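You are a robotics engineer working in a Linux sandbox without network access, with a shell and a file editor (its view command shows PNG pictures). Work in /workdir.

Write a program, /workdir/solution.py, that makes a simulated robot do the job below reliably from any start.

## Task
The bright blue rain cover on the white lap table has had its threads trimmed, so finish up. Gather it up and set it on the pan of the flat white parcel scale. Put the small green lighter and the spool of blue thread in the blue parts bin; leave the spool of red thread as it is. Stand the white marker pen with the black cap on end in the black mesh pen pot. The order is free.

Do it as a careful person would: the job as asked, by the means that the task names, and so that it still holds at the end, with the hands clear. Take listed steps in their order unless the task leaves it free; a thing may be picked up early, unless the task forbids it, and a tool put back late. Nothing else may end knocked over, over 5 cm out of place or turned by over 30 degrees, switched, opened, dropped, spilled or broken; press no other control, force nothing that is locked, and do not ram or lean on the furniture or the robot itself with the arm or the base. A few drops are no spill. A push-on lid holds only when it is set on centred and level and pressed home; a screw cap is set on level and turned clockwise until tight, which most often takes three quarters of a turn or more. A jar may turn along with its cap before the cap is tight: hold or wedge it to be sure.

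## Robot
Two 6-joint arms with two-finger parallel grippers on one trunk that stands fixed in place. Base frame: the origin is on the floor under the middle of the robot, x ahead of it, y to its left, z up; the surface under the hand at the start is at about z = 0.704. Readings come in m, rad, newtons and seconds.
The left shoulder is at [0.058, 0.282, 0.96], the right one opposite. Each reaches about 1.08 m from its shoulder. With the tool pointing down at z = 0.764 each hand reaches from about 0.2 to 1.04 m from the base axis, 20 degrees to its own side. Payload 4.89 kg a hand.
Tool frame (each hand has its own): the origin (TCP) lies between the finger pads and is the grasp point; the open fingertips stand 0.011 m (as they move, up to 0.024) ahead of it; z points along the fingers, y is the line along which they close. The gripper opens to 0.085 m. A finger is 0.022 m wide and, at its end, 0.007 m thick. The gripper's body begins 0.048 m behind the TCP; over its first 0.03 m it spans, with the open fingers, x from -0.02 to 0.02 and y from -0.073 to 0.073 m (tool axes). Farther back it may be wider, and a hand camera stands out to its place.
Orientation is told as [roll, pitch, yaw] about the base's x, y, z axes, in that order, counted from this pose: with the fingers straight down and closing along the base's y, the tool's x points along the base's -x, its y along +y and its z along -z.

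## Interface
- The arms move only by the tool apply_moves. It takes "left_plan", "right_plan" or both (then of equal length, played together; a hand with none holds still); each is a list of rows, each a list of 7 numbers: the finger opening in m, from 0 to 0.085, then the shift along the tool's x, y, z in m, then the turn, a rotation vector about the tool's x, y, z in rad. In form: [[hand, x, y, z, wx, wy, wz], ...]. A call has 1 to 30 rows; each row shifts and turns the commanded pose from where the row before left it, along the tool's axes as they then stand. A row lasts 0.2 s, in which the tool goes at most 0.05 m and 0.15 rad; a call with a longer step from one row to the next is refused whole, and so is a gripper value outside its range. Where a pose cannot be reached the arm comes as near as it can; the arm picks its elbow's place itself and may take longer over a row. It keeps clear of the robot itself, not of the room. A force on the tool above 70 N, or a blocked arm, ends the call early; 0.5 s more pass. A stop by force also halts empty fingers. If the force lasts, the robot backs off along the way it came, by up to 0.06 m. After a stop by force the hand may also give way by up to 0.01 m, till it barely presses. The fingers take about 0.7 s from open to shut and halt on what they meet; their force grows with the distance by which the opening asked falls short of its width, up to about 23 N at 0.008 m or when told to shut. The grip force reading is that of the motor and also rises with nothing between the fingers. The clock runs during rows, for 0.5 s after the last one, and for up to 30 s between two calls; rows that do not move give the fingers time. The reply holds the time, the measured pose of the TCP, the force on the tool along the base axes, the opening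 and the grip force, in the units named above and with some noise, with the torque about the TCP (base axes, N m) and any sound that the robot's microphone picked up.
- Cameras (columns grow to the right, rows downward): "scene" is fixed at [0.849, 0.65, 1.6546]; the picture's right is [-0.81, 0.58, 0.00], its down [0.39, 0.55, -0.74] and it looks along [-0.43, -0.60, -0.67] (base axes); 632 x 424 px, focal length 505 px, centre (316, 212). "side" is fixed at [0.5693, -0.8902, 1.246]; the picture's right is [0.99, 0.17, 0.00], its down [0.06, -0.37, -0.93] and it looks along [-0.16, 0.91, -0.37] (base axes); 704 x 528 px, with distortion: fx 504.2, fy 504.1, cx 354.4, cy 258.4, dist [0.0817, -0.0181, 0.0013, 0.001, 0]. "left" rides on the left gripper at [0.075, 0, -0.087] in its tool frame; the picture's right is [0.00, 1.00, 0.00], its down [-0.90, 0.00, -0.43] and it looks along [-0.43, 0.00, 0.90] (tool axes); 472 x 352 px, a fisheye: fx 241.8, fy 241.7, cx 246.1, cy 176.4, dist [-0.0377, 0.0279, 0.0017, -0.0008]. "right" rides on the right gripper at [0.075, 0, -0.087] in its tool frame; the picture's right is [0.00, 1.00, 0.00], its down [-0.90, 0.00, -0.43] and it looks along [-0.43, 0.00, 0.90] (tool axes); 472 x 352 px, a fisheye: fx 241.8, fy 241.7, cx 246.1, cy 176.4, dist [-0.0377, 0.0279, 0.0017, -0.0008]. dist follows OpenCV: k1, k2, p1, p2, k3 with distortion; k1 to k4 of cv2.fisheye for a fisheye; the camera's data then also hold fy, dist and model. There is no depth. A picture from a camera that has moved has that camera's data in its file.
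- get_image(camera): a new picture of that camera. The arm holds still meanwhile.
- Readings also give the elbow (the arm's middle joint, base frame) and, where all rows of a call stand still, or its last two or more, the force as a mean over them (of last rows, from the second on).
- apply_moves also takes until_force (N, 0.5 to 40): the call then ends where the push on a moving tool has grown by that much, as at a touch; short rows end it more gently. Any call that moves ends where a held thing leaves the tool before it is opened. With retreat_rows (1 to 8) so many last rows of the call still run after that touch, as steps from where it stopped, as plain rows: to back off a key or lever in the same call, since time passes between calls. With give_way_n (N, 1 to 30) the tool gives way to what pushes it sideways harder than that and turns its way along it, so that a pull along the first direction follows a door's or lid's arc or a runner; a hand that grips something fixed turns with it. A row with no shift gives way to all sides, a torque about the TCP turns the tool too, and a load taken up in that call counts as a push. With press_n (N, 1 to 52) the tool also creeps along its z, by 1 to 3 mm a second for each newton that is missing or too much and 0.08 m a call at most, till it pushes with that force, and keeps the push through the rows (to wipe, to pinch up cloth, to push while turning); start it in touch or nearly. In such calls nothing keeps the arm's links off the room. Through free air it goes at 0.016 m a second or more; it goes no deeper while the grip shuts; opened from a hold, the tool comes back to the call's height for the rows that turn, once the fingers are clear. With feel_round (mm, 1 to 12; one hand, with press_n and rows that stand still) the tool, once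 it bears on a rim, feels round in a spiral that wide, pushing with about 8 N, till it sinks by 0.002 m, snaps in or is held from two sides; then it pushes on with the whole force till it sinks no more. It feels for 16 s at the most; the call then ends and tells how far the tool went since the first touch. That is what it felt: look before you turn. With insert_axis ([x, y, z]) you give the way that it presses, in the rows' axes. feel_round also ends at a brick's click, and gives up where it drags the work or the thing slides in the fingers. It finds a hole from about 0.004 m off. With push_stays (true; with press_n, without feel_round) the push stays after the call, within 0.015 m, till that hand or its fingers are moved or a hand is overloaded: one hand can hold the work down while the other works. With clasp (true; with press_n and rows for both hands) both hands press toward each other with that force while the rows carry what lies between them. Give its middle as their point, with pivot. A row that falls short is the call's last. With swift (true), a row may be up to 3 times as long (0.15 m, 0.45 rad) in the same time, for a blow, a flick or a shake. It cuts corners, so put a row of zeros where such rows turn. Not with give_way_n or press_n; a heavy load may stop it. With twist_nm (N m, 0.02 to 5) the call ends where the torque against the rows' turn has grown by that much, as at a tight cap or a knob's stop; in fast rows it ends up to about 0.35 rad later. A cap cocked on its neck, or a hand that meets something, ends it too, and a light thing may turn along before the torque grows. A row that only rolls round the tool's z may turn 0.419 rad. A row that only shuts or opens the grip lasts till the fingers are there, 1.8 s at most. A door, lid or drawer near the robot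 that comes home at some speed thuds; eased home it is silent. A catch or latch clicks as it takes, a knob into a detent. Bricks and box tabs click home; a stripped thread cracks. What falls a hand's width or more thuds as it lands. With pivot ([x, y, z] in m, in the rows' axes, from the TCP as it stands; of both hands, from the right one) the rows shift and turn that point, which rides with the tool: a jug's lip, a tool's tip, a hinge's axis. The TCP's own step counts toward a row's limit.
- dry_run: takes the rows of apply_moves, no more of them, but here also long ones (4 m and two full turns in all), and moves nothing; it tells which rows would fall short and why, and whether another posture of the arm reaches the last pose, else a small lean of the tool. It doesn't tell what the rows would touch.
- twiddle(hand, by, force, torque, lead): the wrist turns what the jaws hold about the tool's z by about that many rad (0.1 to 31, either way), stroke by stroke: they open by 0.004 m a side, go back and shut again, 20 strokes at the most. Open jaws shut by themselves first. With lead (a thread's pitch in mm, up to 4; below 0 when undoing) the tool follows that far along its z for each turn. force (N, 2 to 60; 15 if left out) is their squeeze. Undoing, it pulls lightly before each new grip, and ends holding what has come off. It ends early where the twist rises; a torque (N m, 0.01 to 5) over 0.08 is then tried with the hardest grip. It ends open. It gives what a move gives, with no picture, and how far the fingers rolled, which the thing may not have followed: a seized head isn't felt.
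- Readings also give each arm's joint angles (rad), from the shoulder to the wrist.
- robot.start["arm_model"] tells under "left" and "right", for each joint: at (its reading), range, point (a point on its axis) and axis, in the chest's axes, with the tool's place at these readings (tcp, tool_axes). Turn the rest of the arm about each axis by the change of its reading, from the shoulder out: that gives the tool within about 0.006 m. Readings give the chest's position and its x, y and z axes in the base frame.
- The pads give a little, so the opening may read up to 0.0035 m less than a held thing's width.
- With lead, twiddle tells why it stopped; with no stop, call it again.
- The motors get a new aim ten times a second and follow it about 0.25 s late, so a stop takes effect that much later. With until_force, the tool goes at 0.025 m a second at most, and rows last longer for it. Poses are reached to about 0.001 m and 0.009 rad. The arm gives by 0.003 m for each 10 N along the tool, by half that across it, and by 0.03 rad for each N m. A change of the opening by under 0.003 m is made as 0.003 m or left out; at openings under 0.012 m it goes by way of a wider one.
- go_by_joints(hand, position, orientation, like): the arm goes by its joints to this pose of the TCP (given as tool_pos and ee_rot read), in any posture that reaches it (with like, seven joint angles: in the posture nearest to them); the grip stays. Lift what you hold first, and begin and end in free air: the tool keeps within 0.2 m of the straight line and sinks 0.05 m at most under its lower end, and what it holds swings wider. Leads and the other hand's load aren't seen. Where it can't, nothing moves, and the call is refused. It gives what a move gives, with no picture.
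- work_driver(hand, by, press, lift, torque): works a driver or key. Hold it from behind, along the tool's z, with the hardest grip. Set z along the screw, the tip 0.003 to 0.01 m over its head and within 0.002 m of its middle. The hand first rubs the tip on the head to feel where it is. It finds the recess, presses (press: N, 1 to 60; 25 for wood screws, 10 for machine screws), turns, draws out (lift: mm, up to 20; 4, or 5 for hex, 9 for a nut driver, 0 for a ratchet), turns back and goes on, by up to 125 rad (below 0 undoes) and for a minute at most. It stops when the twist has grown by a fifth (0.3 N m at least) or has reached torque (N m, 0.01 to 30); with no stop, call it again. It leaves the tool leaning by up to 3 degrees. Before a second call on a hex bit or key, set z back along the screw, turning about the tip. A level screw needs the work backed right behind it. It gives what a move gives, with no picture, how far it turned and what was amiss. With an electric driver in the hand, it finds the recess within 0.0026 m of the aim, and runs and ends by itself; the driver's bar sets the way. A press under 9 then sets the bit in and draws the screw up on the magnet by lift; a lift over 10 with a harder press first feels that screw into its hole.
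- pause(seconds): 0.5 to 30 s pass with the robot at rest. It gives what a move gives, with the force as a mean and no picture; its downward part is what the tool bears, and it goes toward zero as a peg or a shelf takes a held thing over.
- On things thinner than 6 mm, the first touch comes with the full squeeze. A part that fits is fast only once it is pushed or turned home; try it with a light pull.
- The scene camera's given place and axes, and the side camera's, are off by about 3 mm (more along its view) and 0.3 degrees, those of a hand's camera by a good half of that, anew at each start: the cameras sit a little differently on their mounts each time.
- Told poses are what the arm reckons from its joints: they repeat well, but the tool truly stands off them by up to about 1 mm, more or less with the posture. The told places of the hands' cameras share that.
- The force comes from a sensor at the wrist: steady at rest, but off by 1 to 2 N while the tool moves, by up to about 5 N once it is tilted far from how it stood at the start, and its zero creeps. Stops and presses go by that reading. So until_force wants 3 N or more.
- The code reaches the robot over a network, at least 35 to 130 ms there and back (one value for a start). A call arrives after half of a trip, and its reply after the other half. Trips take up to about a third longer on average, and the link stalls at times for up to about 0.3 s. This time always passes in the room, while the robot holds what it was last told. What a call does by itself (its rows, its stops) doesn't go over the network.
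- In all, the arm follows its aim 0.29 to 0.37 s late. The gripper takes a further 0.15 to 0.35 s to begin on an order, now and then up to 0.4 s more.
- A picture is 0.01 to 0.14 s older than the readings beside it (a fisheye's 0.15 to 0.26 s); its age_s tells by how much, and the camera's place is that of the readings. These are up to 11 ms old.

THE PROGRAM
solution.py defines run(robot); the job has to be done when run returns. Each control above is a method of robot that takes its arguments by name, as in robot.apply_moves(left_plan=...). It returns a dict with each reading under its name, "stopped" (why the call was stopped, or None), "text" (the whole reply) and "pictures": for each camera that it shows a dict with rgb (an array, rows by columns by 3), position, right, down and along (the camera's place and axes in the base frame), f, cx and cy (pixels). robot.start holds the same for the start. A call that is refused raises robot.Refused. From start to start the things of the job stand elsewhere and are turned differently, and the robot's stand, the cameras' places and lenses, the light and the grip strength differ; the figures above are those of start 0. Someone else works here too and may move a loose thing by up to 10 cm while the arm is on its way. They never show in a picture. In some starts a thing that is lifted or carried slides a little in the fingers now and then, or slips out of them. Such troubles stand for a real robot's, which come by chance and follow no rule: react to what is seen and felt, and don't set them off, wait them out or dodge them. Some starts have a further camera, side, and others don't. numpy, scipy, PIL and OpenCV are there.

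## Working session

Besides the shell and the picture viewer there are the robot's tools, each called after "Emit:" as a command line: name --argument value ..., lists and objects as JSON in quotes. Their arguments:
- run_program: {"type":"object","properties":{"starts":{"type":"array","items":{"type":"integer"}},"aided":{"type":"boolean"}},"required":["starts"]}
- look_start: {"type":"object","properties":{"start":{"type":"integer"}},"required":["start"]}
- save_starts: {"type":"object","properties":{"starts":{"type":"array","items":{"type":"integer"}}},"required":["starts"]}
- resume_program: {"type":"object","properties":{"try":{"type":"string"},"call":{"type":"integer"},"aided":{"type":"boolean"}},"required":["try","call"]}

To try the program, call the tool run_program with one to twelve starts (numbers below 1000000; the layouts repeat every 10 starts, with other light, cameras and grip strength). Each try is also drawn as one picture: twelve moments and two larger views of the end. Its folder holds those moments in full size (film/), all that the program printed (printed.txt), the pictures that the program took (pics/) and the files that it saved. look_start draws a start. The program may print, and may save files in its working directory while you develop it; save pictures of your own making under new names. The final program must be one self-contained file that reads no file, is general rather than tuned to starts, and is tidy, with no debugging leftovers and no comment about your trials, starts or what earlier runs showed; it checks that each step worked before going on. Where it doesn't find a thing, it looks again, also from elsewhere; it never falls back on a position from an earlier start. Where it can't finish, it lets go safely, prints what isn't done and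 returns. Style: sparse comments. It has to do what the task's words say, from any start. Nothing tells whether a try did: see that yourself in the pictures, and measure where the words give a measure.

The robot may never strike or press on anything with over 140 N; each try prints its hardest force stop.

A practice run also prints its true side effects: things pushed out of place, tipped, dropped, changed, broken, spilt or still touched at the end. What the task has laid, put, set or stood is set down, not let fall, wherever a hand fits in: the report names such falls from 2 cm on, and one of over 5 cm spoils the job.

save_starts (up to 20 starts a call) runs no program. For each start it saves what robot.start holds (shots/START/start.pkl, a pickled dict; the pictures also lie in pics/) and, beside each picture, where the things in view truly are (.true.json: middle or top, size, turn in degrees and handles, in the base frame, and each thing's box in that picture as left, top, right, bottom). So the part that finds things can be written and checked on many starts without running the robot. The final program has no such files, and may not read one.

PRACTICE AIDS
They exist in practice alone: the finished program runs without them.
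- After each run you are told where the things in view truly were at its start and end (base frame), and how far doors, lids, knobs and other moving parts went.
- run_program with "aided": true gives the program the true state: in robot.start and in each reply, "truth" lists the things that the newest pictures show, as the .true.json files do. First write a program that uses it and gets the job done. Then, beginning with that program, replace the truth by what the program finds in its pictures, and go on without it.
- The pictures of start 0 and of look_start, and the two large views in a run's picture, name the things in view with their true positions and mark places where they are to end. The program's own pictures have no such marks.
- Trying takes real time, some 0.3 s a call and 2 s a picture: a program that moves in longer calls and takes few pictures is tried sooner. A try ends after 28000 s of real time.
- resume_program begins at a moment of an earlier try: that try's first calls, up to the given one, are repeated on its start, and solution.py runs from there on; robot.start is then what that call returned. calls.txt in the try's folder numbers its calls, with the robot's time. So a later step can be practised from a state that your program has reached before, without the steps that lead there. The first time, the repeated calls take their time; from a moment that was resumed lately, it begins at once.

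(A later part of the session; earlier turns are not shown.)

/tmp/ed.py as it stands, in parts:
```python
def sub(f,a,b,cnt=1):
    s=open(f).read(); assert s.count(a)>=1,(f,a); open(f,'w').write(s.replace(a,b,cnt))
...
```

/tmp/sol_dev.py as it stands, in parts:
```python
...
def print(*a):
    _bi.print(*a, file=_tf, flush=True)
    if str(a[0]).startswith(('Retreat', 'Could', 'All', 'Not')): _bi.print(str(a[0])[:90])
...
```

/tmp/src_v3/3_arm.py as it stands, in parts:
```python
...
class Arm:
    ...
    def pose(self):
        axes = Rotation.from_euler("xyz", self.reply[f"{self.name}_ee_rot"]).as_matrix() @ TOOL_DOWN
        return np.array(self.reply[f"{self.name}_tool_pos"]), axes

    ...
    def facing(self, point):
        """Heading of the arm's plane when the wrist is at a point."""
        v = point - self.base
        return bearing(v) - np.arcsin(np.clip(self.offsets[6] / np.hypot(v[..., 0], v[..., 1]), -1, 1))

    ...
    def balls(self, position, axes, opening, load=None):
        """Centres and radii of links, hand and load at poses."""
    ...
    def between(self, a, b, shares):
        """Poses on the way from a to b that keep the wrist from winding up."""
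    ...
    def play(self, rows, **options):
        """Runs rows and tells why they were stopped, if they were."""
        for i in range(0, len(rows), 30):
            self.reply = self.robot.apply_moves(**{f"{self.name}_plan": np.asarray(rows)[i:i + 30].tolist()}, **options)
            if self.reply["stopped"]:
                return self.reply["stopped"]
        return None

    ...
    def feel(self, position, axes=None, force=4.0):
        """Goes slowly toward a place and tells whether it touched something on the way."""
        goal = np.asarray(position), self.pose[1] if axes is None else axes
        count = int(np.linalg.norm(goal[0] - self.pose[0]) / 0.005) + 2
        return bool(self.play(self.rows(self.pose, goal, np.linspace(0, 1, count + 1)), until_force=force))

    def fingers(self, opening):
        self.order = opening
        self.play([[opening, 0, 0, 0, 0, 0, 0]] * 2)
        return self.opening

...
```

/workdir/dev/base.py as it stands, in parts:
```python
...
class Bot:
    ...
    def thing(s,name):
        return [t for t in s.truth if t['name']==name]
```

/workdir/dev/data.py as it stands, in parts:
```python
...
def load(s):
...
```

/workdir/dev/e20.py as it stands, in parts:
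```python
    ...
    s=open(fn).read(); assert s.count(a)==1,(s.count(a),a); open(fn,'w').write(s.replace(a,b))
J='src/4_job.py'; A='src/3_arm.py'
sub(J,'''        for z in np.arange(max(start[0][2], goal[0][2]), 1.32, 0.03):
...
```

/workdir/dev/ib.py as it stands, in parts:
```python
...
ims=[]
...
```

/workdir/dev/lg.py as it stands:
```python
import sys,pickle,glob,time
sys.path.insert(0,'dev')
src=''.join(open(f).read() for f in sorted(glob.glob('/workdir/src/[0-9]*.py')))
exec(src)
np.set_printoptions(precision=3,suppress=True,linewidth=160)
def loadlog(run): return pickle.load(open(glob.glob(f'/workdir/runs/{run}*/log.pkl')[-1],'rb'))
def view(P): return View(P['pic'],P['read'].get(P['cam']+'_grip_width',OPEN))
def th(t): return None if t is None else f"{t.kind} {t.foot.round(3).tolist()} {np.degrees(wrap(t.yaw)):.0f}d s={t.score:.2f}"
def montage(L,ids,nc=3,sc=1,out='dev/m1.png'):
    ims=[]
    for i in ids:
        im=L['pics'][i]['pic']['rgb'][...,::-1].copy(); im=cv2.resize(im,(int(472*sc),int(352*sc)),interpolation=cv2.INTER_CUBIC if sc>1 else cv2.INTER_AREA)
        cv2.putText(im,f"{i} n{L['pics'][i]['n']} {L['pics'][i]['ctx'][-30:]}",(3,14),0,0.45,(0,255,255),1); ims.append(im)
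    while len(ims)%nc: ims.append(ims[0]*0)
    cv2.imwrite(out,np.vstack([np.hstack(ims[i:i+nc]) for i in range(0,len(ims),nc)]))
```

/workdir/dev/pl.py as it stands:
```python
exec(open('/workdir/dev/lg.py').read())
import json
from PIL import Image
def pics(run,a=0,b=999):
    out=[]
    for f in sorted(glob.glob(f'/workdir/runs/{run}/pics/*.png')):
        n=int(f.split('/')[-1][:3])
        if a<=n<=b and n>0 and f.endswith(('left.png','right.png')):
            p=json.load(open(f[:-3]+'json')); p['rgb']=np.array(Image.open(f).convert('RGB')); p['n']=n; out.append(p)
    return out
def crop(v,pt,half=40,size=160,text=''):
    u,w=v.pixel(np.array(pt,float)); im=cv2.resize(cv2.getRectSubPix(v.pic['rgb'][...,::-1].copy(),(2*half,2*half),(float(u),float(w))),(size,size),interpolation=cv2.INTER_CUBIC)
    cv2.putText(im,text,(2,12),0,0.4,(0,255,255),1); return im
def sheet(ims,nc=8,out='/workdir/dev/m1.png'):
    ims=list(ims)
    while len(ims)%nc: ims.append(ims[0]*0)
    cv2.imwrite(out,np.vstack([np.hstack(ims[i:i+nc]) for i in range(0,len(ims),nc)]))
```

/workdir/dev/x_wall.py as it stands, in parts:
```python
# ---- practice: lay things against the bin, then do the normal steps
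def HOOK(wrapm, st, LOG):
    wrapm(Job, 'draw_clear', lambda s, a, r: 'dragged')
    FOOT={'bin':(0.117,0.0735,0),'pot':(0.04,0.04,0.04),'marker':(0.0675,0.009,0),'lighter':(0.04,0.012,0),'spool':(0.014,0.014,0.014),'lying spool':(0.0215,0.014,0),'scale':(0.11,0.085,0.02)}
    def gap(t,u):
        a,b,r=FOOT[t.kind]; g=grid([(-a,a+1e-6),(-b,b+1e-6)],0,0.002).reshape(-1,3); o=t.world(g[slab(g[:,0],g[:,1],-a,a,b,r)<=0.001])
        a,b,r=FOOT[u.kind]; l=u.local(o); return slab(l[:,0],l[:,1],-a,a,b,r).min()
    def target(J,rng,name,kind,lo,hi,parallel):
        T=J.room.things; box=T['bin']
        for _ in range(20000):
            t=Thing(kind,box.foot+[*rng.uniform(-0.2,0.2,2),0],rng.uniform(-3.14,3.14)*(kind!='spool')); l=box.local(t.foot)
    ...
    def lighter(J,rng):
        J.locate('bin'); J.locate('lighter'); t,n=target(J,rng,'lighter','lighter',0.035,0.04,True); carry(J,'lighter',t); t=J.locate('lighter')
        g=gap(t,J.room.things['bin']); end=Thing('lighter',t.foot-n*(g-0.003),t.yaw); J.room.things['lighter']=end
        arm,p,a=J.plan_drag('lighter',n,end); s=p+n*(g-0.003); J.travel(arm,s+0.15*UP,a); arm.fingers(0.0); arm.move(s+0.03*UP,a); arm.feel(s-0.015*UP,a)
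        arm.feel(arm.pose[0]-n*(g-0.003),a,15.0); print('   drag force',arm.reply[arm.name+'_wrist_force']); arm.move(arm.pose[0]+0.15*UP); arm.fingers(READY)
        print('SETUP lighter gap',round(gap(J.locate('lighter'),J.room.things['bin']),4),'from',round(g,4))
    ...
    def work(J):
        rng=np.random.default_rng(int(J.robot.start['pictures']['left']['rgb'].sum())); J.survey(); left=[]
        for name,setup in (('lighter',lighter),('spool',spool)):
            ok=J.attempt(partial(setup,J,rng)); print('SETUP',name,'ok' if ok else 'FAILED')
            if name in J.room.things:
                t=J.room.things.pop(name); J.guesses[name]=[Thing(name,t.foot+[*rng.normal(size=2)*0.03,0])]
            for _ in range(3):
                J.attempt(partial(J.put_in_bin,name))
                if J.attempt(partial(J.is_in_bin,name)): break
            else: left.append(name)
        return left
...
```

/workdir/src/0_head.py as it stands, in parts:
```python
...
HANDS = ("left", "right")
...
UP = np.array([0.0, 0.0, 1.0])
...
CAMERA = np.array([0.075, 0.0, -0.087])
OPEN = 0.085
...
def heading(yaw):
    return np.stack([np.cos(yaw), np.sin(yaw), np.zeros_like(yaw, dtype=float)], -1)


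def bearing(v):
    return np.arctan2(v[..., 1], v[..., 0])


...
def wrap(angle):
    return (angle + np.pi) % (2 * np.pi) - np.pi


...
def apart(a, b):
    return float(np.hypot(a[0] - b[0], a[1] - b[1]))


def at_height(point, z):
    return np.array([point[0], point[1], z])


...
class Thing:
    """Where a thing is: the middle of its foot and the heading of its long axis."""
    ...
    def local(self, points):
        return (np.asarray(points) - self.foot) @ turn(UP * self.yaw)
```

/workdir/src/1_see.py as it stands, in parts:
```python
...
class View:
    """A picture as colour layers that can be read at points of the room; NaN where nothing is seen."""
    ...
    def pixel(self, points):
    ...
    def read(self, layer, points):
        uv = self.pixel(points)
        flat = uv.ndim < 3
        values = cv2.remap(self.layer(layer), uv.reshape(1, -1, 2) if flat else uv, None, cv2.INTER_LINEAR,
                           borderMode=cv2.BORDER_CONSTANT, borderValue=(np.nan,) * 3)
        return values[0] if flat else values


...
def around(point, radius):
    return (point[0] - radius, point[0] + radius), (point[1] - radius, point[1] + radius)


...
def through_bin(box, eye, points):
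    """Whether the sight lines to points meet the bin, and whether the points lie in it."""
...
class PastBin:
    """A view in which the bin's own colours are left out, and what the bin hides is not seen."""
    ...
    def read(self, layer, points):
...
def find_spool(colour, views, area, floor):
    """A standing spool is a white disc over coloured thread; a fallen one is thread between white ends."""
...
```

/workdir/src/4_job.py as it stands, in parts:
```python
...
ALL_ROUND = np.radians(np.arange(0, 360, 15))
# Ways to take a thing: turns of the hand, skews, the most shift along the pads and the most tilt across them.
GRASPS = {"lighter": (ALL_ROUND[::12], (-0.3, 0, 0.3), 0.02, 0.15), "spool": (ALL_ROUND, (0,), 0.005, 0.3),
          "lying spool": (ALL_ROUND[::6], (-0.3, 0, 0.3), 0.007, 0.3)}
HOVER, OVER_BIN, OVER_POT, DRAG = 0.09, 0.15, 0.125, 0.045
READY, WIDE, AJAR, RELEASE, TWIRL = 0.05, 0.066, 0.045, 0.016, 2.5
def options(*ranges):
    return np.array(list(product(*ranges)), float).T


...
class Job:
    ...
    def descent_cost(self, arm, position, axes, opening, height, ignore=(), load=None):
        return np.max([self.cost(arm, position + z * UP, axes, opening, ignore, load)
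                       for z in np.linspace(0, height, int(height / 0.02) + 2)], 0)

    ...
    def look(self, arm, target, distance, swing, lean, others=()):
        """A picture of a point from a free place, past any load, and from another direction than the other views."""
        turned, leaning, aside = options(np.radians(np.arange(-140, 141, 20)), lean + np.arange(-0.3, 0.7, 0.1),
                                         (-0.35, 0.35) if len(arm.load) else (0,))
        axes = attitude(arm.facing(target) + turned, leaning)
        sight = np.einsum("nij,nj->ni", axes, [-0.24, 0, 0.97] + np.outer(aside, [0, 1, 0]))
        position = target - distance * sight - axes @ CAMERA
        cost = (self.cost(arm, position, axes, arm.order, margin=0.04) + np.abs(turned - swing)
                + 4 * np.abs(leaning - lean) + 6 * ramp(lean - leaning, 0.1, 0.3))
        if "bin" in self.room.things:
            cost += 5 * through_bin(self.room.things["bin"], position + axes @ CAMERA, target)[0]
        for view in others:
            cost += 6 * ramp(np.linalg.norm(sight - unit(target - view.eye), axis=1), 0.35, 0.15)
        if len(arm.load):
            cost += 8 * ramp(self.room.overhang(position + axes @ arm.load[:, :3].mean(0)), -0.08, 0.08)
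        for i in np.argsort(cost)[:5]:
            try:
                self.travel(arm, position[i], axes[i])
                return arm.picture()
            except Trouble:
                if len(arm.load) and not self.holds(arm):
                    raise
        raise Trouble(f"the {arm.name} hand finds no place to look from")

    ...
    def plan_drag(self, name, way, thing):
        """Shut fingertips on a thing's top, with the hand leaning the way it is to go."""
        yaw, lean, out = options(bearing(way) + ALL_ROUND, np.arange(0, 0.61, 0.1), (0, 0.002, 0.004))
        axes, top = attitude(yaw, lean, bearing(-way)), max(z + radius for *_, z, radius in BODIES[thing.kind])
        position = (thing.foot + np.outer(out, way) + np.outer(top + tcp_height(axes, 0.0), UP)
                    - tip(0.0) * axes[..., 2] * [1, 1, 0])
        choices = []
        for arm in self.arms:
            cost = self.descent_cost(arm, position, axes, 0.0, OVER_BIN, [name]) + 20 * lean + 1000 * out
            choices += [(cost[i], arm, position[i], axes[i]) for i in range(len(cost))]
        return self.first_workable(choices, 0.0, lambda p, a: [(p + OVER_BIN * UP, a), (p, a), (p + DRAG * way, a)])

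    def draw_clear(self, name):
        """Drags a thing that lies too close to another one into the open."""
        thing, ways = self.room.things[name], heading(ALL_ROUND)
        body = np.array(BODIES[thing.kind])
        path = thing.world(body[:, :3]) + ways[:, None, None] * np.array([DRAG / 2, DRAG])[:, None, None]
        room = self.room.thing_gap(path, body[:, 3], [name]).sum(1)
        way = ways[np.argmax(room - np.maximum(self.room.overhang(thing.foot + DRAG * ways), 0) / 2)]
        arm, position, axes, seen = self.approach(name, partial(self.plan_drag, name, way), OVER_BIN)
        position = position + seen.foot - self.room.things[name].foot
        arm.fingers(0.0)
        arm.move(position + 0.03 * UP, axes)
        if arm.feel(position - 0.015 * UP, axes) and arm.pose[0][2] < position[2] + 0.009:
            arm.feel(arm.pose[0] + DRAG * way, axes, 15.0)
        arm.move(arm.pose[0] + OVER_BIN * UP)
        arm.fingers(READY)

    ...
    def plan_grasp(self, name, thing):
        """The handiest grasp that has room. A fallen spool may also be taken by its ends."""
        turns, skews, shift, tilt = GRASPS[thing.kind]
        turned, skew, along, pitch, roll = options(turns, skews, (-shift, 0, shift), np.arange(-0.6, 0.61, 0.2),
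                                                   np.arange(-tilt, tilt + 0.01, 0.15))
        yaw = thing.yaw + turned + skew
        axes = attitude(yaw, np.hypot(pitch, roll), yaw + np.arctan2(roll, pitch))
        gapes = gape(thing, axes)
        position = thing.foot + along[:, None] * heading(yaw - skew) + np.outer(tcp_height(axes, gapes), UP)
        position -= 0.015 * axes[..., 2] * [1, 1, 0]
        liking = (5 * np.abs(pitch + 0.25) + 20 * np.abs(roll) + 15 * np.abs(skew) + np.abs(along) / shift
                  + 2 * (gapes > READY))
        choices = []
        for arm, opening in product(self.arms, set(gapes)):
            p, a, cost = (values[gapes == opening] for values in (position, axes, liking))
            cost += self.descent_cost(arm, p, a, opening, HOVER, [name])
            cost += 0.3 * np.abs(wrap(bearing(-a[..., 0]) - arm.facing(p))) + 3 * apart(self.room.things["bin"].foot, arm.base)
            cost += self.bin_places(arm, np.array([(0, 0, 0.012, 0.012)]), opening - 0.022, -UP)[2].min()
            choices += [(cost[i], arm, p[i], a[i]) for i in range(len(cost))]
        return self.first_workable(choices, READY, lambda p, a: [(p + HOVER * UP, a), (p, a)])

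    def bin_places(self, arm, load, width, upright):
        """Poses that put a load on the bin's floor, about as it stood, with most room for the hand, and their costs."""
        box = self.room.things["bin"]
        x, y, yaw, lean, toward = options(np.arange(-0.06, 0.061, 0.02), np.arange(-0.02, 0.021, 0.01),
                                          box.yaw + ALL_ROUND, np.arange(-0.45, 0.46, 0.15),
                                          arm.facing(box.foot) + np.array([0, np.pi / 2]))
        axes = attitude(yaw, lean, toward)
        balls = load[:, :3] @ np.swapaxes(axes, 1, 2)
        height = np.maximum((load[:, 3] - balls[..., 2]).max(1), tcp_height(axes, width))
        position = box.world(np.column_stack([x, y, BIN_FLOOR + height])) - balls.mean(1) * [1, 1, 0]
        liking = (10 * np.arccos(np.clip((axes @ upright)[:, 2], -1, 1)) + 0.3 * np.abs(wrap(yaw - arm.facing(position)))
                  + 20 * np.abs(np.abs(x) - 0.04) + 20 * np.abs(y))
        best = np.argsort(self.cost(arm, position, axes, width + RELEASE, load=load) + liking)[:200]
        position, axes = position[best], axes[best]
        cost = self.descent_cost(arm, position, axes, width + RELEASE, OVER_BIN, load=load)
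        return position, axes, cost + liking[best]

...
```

```bash
cd /workdir && cat > dev/mkly.py <<'E'
exec(open('/workdir/dev/pl.py').read())
D=[]
for f in sorted(glob.glob('/workdir/runs/0*/log.pkl')):
    try: L=pickle.load(open(f,'rb'))
    except Exception: continue
    if 'pics' not in L: continue
    box=None; n=0
    for P in L['pics']:
        if P.get('cam') not in HANDS: continue
        for t in P.get('truth') or []:
            if t['name']=='parts bin': box=(at_height(t['centre'],0.7),np.radians(t['yaw'])-np.pi/2)
        for t in P.get('truth') or []:
            if t['name']=='thread spool' and t['centre'][1]>-0.17 and abs(t.get('tilt',0)-90)<3 and t['centre'][2]<0.7155 and box:
                v=view(P); c=np.array(t['centre'])
                if np.linalg.norm(v.eye-c)<0.45 and np.isfinite(PastBin(v,Thing('bin',*box)).read('light',c[None]+[[0,0,0],[0.015,0,0],[0,0.015,0],[-0.015,0,0],[0,-0.015,0]])).all() and P['read'].get(P['cam']+'_grip_width',1)>0.048:
                    D.append(dict(run=f.split('/')[-2],n=P['n'],pic=P['pic'],w=P['read'].get(P['cam']+'_grip_width',OPEN),c=c,yaw=np.radians(t['yaw']+90),box=box,ctx=P['ctx'])); n+=1
    if n: print(f.split('/')[-2],n,end='; ')
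for p in pics('018_start171',119,480):
    v=View(p,READY); c=np.array([0.431,0.303,0.714]); box=(np.array([0.326,0.391,0.7]),np.radians(-84))
    if np.linalg.norm(v.eye-c)<0.45 and np.isfinite(PastBin(v,Thing('bin',*box)).read('light',c[None])).all() and p['n'] in (132,139,153,156,160,344,417): D.append(dict(run='018_start171',n=p['n'],pic=p,w=READY,c=c,yaw=np.radians(62),box=box,ctx=''))
pickle.dump(D,open('/tmp/ly.pkl','wb')); print(len(D))
E
python dev/mkly.py; cat > dev/t37.py <<'E'
exec(open('/workdir/dev/pl.py').read())
D=pickle.load(open('/tmp/ly.pkl','rb')); ims=[]; E=[]
for d in D:
    v=View(d['pic'],d['w']); pv=PastBin(v,Thing('bin',*d['box']))
    F=sorted(find_spool('blue',[pv],around(d['c']+[0.02,0.01,0],0.19),0.7),key=lambda t:-t.score); t=F[0]
    e=Thing('x',d['c'],d['yaw']).local(t.foot)[:2]*1000; a=np.degrees(wrap(2*(t.yaw-d['yaw']))/2)
    ok=t.score>0.55 and t.kind=='lying spool' and np.abs(e).max()<15
    if ok: E.append([*e,a,t.score])
    ims.append(crop(v,d['c'],28,140,f"{t.kind[:2]} {t.score:.2f} {e[0]:.0f} {e[1]:.0f} {a:.0f}d" ))
    if not ok: cv2.rectangle(ims[-1],(0,0),(139,139),(0,0,255),2)
E=np.array(E); print(len(E),'of',len(D),'rms',np.sqrt((E[:,:3]**2).mean(0)),'max',np.abs(E[:,:3]).max(0),'min score',E[:,3].min())
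sheet(ims[:66],11)
E
python dev/t37.py
```

```text
019_start0 7; 019_start1 5; 019_start4 3; 019_start6 6; 27
26 of 27 rms [4.56  1.266 2.638] max [7.546 2.373 7.794] min score 0.7016247207630019
```

View /workdir/dev/m1.png

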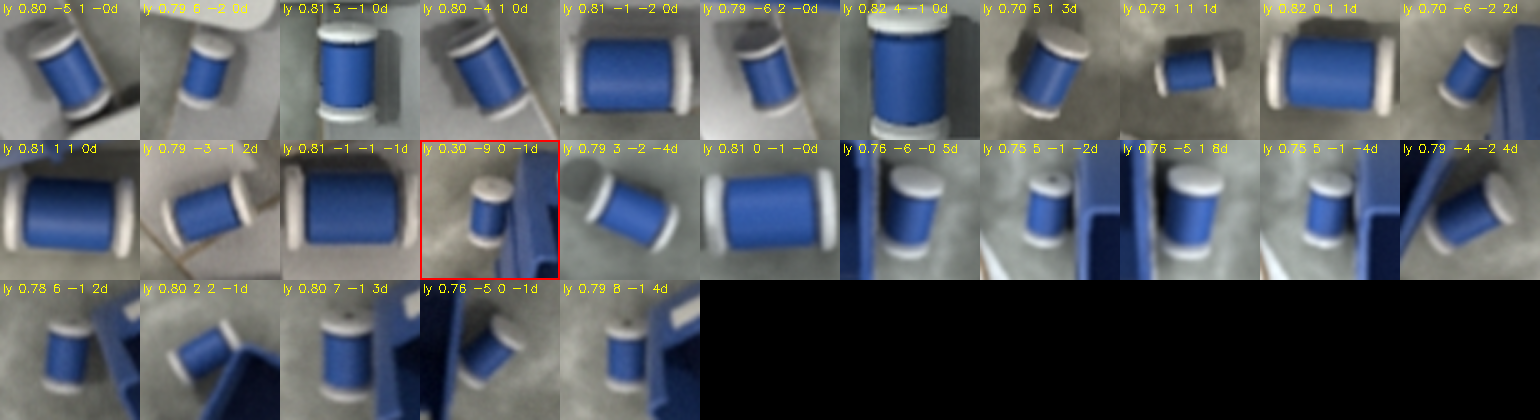

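```bash
cd /workdir && for b in 0.009 0.012; do sed -i -E "s/^(\s+)(bulge=[0-9.]+, )?in_sight=0.65\),/\1bulge=$b, in_sight=0.65),/" src/1_see.py; python dev/t37.py; done; cat > dev/t38.py <<'E'
exec(open('/workdir/dev/pl.py').read())
ims=[]
for run,ns in (('019_start0',(155,)),('019_start1',(130,158,161)),('019_start4',(167,)),('019_start6',(193,196,214,217,221))):
    for P in loadlog(run)['pics']:
        if P['n'] in ns:
            v=view(P); t=[t for t in P['truth'] if t['name']=='thread spool' and t['centre'][1]>-0.17]
            im=P['pic']['rgb'][...,::-1].copy(); cv2.putText(im,f"{run[-1]} {P['n']} {P['ctx'][-12:]}",(3,18),0,0.6,(0,255,255),2)
            if t: cv2.circle(im,v.pixel(np.array(t[0]['centre'])).astype(int).tolist(),22,(0,0,255),1)
            ims.append(cv2.resize(im,None,fx=0.66,fy=0.66,interpolation=cv2.INTER_AREA))
sheet(ims,5)
E
python dev/t38.py
```

```text
27 of 27 rms [1.497 1.175 2.625] max [3.965 2.436 6.635] min score 0.7399324157980396
26 of 27 rms [1.083 1.155 2.98 ] max [2.692 2.427 7.417] min score 0.7363849167025038
```

View /workdir/dev/m1.png

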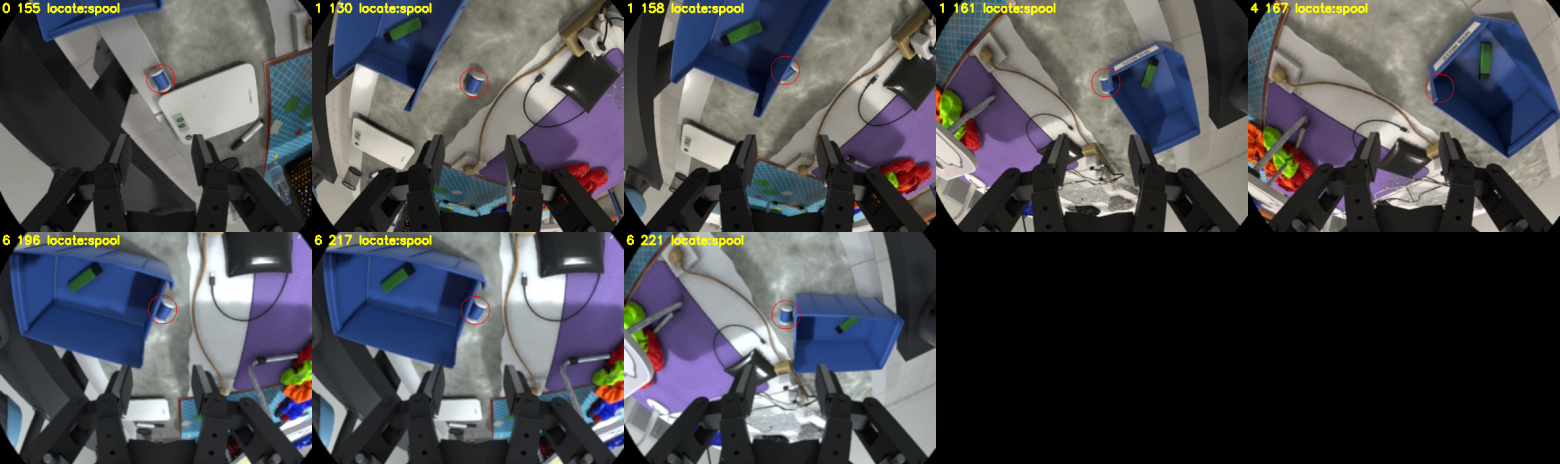

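```bash
cd /workdir && sed -i 's/bulge=0.012, in_sight/bulge=0.01, in_sight/' src/1_see.py && python - <<'E'
exec(open('dev/ed.py').read())
f='src/4_job.py'
sub(f,'''            cost += 5 * through_bin(self.room.things["bin"], position + axes @ CAMERA, target)[0]
''','''            about = target - 0.02 * UP + 0.03 * heading(np.arange(6.0))[:, None]
            cost += 10 * through_bin(self.room.things["bin"], position + axes @ CAMERA, about)[0].mean(0)
''')
between(f,'# Ways to take a thing','HOVER, OVER_BIN','''# Ways to take a thing: turns and skews of the hand, and its greatest shift, pitch and roll.
GRASPS = {
    "lighter": (ALL_ROUND[::12], (-0.3, 0, 0.3), 0.02, 0.4, 0.15),
    "spool": (ALL_ROUND, (0,), 0.005, 0.6, 0.3),
    "lying spool": (ALL_ROUND[::6], (-0.3, 0, 0.3), 0.007, 0.6, 0.3),
}
''')
between(f,'''        turns, skews, shift, tilt = GRASPS''','''        yaw = thing.yaw + turned + skew''','''        turns, skews, shift, pitch, roll = GRASPS[thing.kind]
        turned, skew, along, pitch, roll = options(turns, skews, (-shift, 0, shift), np.arange(-pitch, pitch + 0.1, 0.2),
                                                   np.arange(-roll, roll + 0.1, 0.15))
''')
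between(f,'''        choices = []
        for arm, opening in product(self.arms, set(gapes)):''','''            cost += self.bin_places(arm, np.array''','''        choices, box = [], self.room.things["bin"]
        for arm, opening in product(self.arms, set(gapes)):
            p, a, cost = (values[gapes == opening] for values in (position, axes, liking))
            cost += self.descent_cost(arm, p, a, opening, HOVER, [name]) + 3 * apart(box.foot, arm.base)
            cost += 0.3 * np.abs(wrap(bearing(-a[..., 0]) - arm.facing(p)))
''')
sub(f,'''                  + 20 * np.abs(np.abs(x) - 0.04) + 20 * np.abs(y))''','''                  + 20 * np.abs(np.abs(x) - 0.04) + 20 * np.abs(y) + 200 * (height + balls[..., 2].mean(1)))''')
sub(f,'''            arm.feel(arm.pose[0] + DRAG * way, axes, 15.0)
''','''            arm.drag(DRAG * way)
''')
sub('src/3_arm.py','''    def fingers(self, opening):''','''    def drag(self, shift):
        """Goes slowly sideways while pressing on what the fingertips touch."""
        rows = self.rows(self.pose, (self.pose[0] + shift, self.pose[1]), np.r_[np.zeros(5), np.linspace(0, 1, 16)])
        self.play(rows, press_n=6.0)

    def fingers(self, opening):''')
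g='dev/x_wall.py'
sub(g,"arm.feel(arm.pose[0]-n*(g-0.003),a,15.0)","arm.drag(-n*(g-0.003))")
sub(g,"'lighter',0.035,0.04,True)","'lighter',0.05,0.055,True)")
sub(g,"(('lighter',lighter),('spool',spool))","(('lighter',lighter),('spool',spool))[:NSET]")
sub(g,"def HOOK","NSET=1\ndef HOOK")
E
python dev/t37.py; ./build.sh dev dev/x_wall.py
```

```text
27 of 27 rms [1.372 1.156 2.946] max [3.588 2.455 7.337] min score 0.7387533510611665
1612 solution.py
```

Emit:
run_program --starts '[1,3,5,9]' --aided true

```text
start 1: the program ran to its end; ended at 259 s after 137 calls; force stops 0; side effects: none; picture: runs/020_start1/film.png
truly, at the start (base frame, m): marker pen middle [0.38, -0.305, 0.709], turned -108.0 degrees; pen pot middle [0.272, -0.41, 0.749], turned -47.0 degrees; thread spool middle [0.49, 0.333, 0.721], turned 127.0 degrees; parts bin middle [0.326, 0.391, 0.762], turned 6.0 degrees; thread lighter middle [0.303, 0.175, 0.706], turned 90.0 degrees; bright blue rain cover middle [0.894, 0.033, 0.96], its own corners (two of the hem, then the upper outer ends) [[0.809, 0.12, 0.967], [0.803, -0.018, 0.959], [0.954, -0.12, 0.971], [0.999, 0.147, 0.959]], the middle of its top edge [0.983, 0.017, 0.953], 90% lying open; parcel scale pan top [0.388, -0.03, 0.718], turned -90.0 degrees; bottle cap middle [0.558, -0.458, 0.891], turned 110.0 degrees; lap table middle [0.852, -0.051, 0.931], turned -90.0 degrees
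truly, at the end (base frame, m): marker pen middle [0.38, -0.305, 0.709], turned -108.0 degrees; pen pot middle [0.272, -0.41, 0.749], turned -47.0 degrees; thread spool middle [0.49, 0.333, 0.721], turned 127.0 degrees; parts bin middle [0.326, 0.391, 0.763], turned 6.0 degrees; thread lighter middle [0.314, 0.345, 0.71], turned 51.0 degrees; bright blue rain cover middle [0.894, 0.033, 0.96], its own corners (two of the hem, then the upper outer ends) [[0.809, 0.12, 0.967], [0.803, -0.018, 0.959], [0.954, -0.12, 0.971], [0.999, 0.147, 0.959]], the middle of its top edge [0.983, 0.017, 0.953], 90% lying open; parcel scale pan top [0.388, -0.03, 0.718], turned -90.0 degrees; USB charger middle [0.586, 0.546, 0.748], turned -95.0 degrees; USB connector middle [0.598, 0.422, 0.703], turned 91.0 degrees; mains cord middle [0.591, 0.306, 0.708]; white extension plug middle [0.59, 0.588, 0.73], turned -95.0 degrees; USB charger middle [0.594, 0.631, 0.748], turned -95.0 degrees; bottle cap middle [0.558, -0.458, 0.891], turned 110.0 degrees; long power strip middle [0.594, 0.624, 0.718], turned -95.0 degrees; phone charger middle [0.598, 0.674, 0.748], turned -95.0 degrees
truly, parts that move: parcel scale tare button slides from 0 (shut) to 2 (open) mm: -0 at the start, -0 to -0 on the way, -0 at the end
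All done.

start 3: the program ran to its end; ended at 379 s after 196 calls; force stops 2, the hardest at 70 N; side effects: none; picture: runs/020_start3/film.png
truly, at the start (base frame, m): marker pen middle [0.446, -0.174, 0.71], turned -8.0 degrees; pen pot middle [0.313, -0.485, 0.749], turned 1.0 degrees; thread spool middle [0.45, 0.206, 0.721], turned -176.0 degrees; parts bin middle [0.335, 0.388, 0.762], turned -61.0 degrees; thread lighter middle [0.299, 0.186, 0.706], turned 160.0 degrees; bright blue rain cover middle [0.894, 0.033, 0.96], its own corners (two of the hem, then the upper outer ends) [[0.809, 0.12, 0.967], [0.803, -0.018, 0.959], [0.954, -0.12, 0.971], [0.999, 0.147, 0.959]], the middle of its top edge [0.983, 0.017, 0.953], 90% lying open; parcel scale pan top [0.388, -0.03, 0.718], turned -90.0 degrees; bottle cap middle [0.558, -0.458, 0.891], turned 110.0 degrees; lap table middle [0.852, -0.051, 0.931], turned -90.0 degrees; mains cord middle [0.591, 0.306, 0.708]; USB connector middle [0.598, 0.422, 0.703], turned 91.0 degrees
truly, at the end (base frame, m): marker pen middle [0.446, -0.174, 0.71], turned -8.0 degrees; pen pot middle [0.313, -0.485, 0.749], turned 1.0 degrees; thread spool middle [0.45, 0.206, 0.721], turned -176.0 degrees; parts bin middle [0.333, 0.388, 0.763], turned -60.0 degrees; thread lighter middle [0.325, 0.261, 0.706], turned -167.0 degrees; bright blue rain cover middle [0.894, 0.033, 0.96], its own corners (two of the hem, then the upper outer ends) [[0.809, 0.12, 0.967], [0.803, -0.018, 0.959], [0.954, -0.12, 0.971], [0.999, 0.147, 0.959]], the middle of its top edge [0.983, 0.017, 0.953], 90% lying open; parcel scale pan top [0.388, -0.03, 0.718], turned -90.0 degrees; mains cord middle [0.591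, 0.306, 0.708]; USB charger middle [0.586, 0.546, 0.748], turned -95.0 degrees; USB connector middle [0.598, 0.422, 0.703], turned 91.0 degrees; white extension plug middle [0.59, 0.588, 0.73], turned -95.0 degrees; bottle cap middle [0.558, -0.458, 0.891], turned 110.0 degrees; USB charger middle [0.594, 0.631, 0.748], turned -95.0 degrees
truly, parts that move: parcel scale tare button slides from 0 (shut) to 2 (open) mm: -0 at the start, -0 to -0 on the way, -0 at the end
Retreating: there is no room for the hand
Retreating: the right hand was stopped: stopped in row 2 (right hand): the force on the to
Retreating: the right hand was stopped: stopped in row 2 (right hand): the force on the to
Not done: lighter

start 5: the program ran to its end; ended at 204 s after 132 calls; force stops 0; side effects: none; picture: runs/020_start5/film.png
truly, at the start (base frame, m): marker pen middle [0.32, -0.011, 0.709], turned 54.0 degrees; pen pot middle [0.355, -0.131, 0.749], turned 169.0 degrees; thread spool middle [0.615, 0.325, 0.721], turned -142.0 degrees; parts bin middle [0.818, 0.403, 0.762], turned 158.0 degrees; thread lighter middle [0.556, 0.273, 0.706], turned 72.0 degrees; bright blue rain cover middle [0.938, -0.255, 0.96], its own corners (two of the hem, then the upper outer ends) [[0.94, -0.134, 0.967], [0.838, -0.227, 0.959], [0.872, -0.405, 0.971], [1.093, -0.249, 0.959]], the middle of its top edge [0.99, -0.33, 0.953], 90% lying open; parcel scale pan top [0.536, 0.058, 0.718], turned -135.0 degrees; bottle cap middle [0.354, -0.365, 0.891], turned 65.0 degrees; lap table middle [0.849, -0.285, 0.931], turned -135.0 degrees; water bottle middle [0.354, -0.365, 0.799], turned 65.0 degrees
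truly, at the end (base frame, m): marker pen middle [0.32, -0.011, 0.709], turned 54.0 degrees; pen pot middle [0.355, -0.131, 0.749], turned 169.0 degrees; thread spool middle [0.615, 0.325, 0.721], turned -142.0 degrees; parts bin middle [0.818, 0.403, 0.763], turned 158.0 degrees; thread lighter middle [0.818, 0.443, 0.71], turned 111.0 degrees; bright blue rain cover middle [0.938, -0.255, 0.96], its own corners (two of the hem, then the upper outer ends) [[0.94, -0.134, 0.967], [0.838, -0.227, 0.959], [0.872, -0.405, 0.971], [1.093, -0.249, 0.959]], the middle of its top edge [0.99, -0.33, 0.953], 90% lying open; parcel scale pan top [0.536, 0.058, 0.718], turned -135.0 degrees; USB charger middle [1.083, 0.325, 0.748], turned -140.0 degrees; USB connector middle [1.004, 0.229, 0.703], turned 46.0 degrees; white extension plug middle [1.116, 0.352, 0.73], turned -140.0 degrees; scouring sponge middle [0.792, -0.507, 0.963]; mains cord middle [0.917, 0.152, 0.708]; USB charger middle [1.149, 0.38, 0.748], turned -140.0 degrees; long power strip middle [1.144, 0.376, 0.718], turned -140.0 degrees; phone charger middle [1.182, 0.408, 0.748], turned -140.0 degrees
truly, parts that move: parcel scale tare button slides from 0 (shut) to 2 (open) mm: -0 at the start, -0 to -0 on the way, -0 at the end
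All done.

start 9: the program ran to its end; ended at 182 s after 123 calls; force stops 0; side effects: none; picture: runs/020_start9/film.png
truly, at the start (base frame, m): marker pen middle [0.344, -0.091, 0.709], turned -134.0 degrees; pen pot middle [0.226, -0.112, 0.749], turned 39.0 degrees; thread spool middle [0.65, 0.146, 0.721], turned 26.0 degrees; parts bin middle [0.798, 0.346, 0.762], turned -139.0 degrees; thread lighter middle [0.652, 0.282, 0.706], turned -76.0 degrees; bright blue rain cover middle [0.938, -0.255, 0.96], its own corners (two of the hem, then the upper outer ends) [[0.939, -0.134, 0.967], [0.838, -0.227, 0.959], [0.872, -0.406, 0.971], [1.093, -0.249, 0.959]], the middle of its top edge [0.99, -0.33, 0.953], 90% lying open; parcel scale pan top [0.536, 0.058, 0.718], turned -135.0 degrees; bottle cap middle [0.354, -0.365, 0.891], turned 65.0 degrees; lap table middle [0.849, -0.285, 0.931], turned -135.0 degrees; water bottle middle [0.354, -0.365, 0.799], turned 65.0 degrees
truly, at the end (base frame, m): marker pen middle [0.344, -0.091, 0.709], turned -134.0 degrees; pen pot middle [0.226, -0.112, 0.749], turned 39.0 degrees; thread spool middle [0.65, 0.146, 0.721], turned 26.0 degrees; parts bin middle [0.813, 0.356, 0.763], turned -143.0 degrees; thread lighter middle [0.824, 0.302, 0.71], turned 82.0 degrees; bright blue rain cover middle [0.938, -0.255, 0.96], its own corners (two of the hem, then the upper outer ends) [[0.939, -0.134, 0.967], [0.838, -0.227, 0.959], [0.872, -0.406, 0.971], [1.093, -0.249, 0.959]], the middle of its top edge [0.99, -0.33, 0.953], 90% lying open; parcel scale pan top [0.536, 0.058, 0.718], turned -135.0 degrees; USB charger middle [1.083, 0.325, 0.748], turned -140.0 degrees; mains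 cord middle [0.917, 0.152, 0.708]; USB connector middle [1.004, 0.229, 0.703], turned 46.0 degrees; white extension plug middle [1.116, 0.352, 0.73], turned -140.0 degrees; scouring sponge middle [0.792, -0.507, 0.963]; USB charger middle [1.149, 0.38, 0.748], turned -140.0 degrees; long power strip middle [1.144, 0.375, 0.718], turned -140.0 degrees; phone charger middle [1.182, 0.407, 0.748], turned -140.0 degrees; packed parcel middle [1.131, 0.223, 0.717]
truly, parts that move: parcel scale tare button slides from 0 (shut) to 2 (open) mm: -0 at the start, -0 to -0 on the way, -0 at the end
All done.
```

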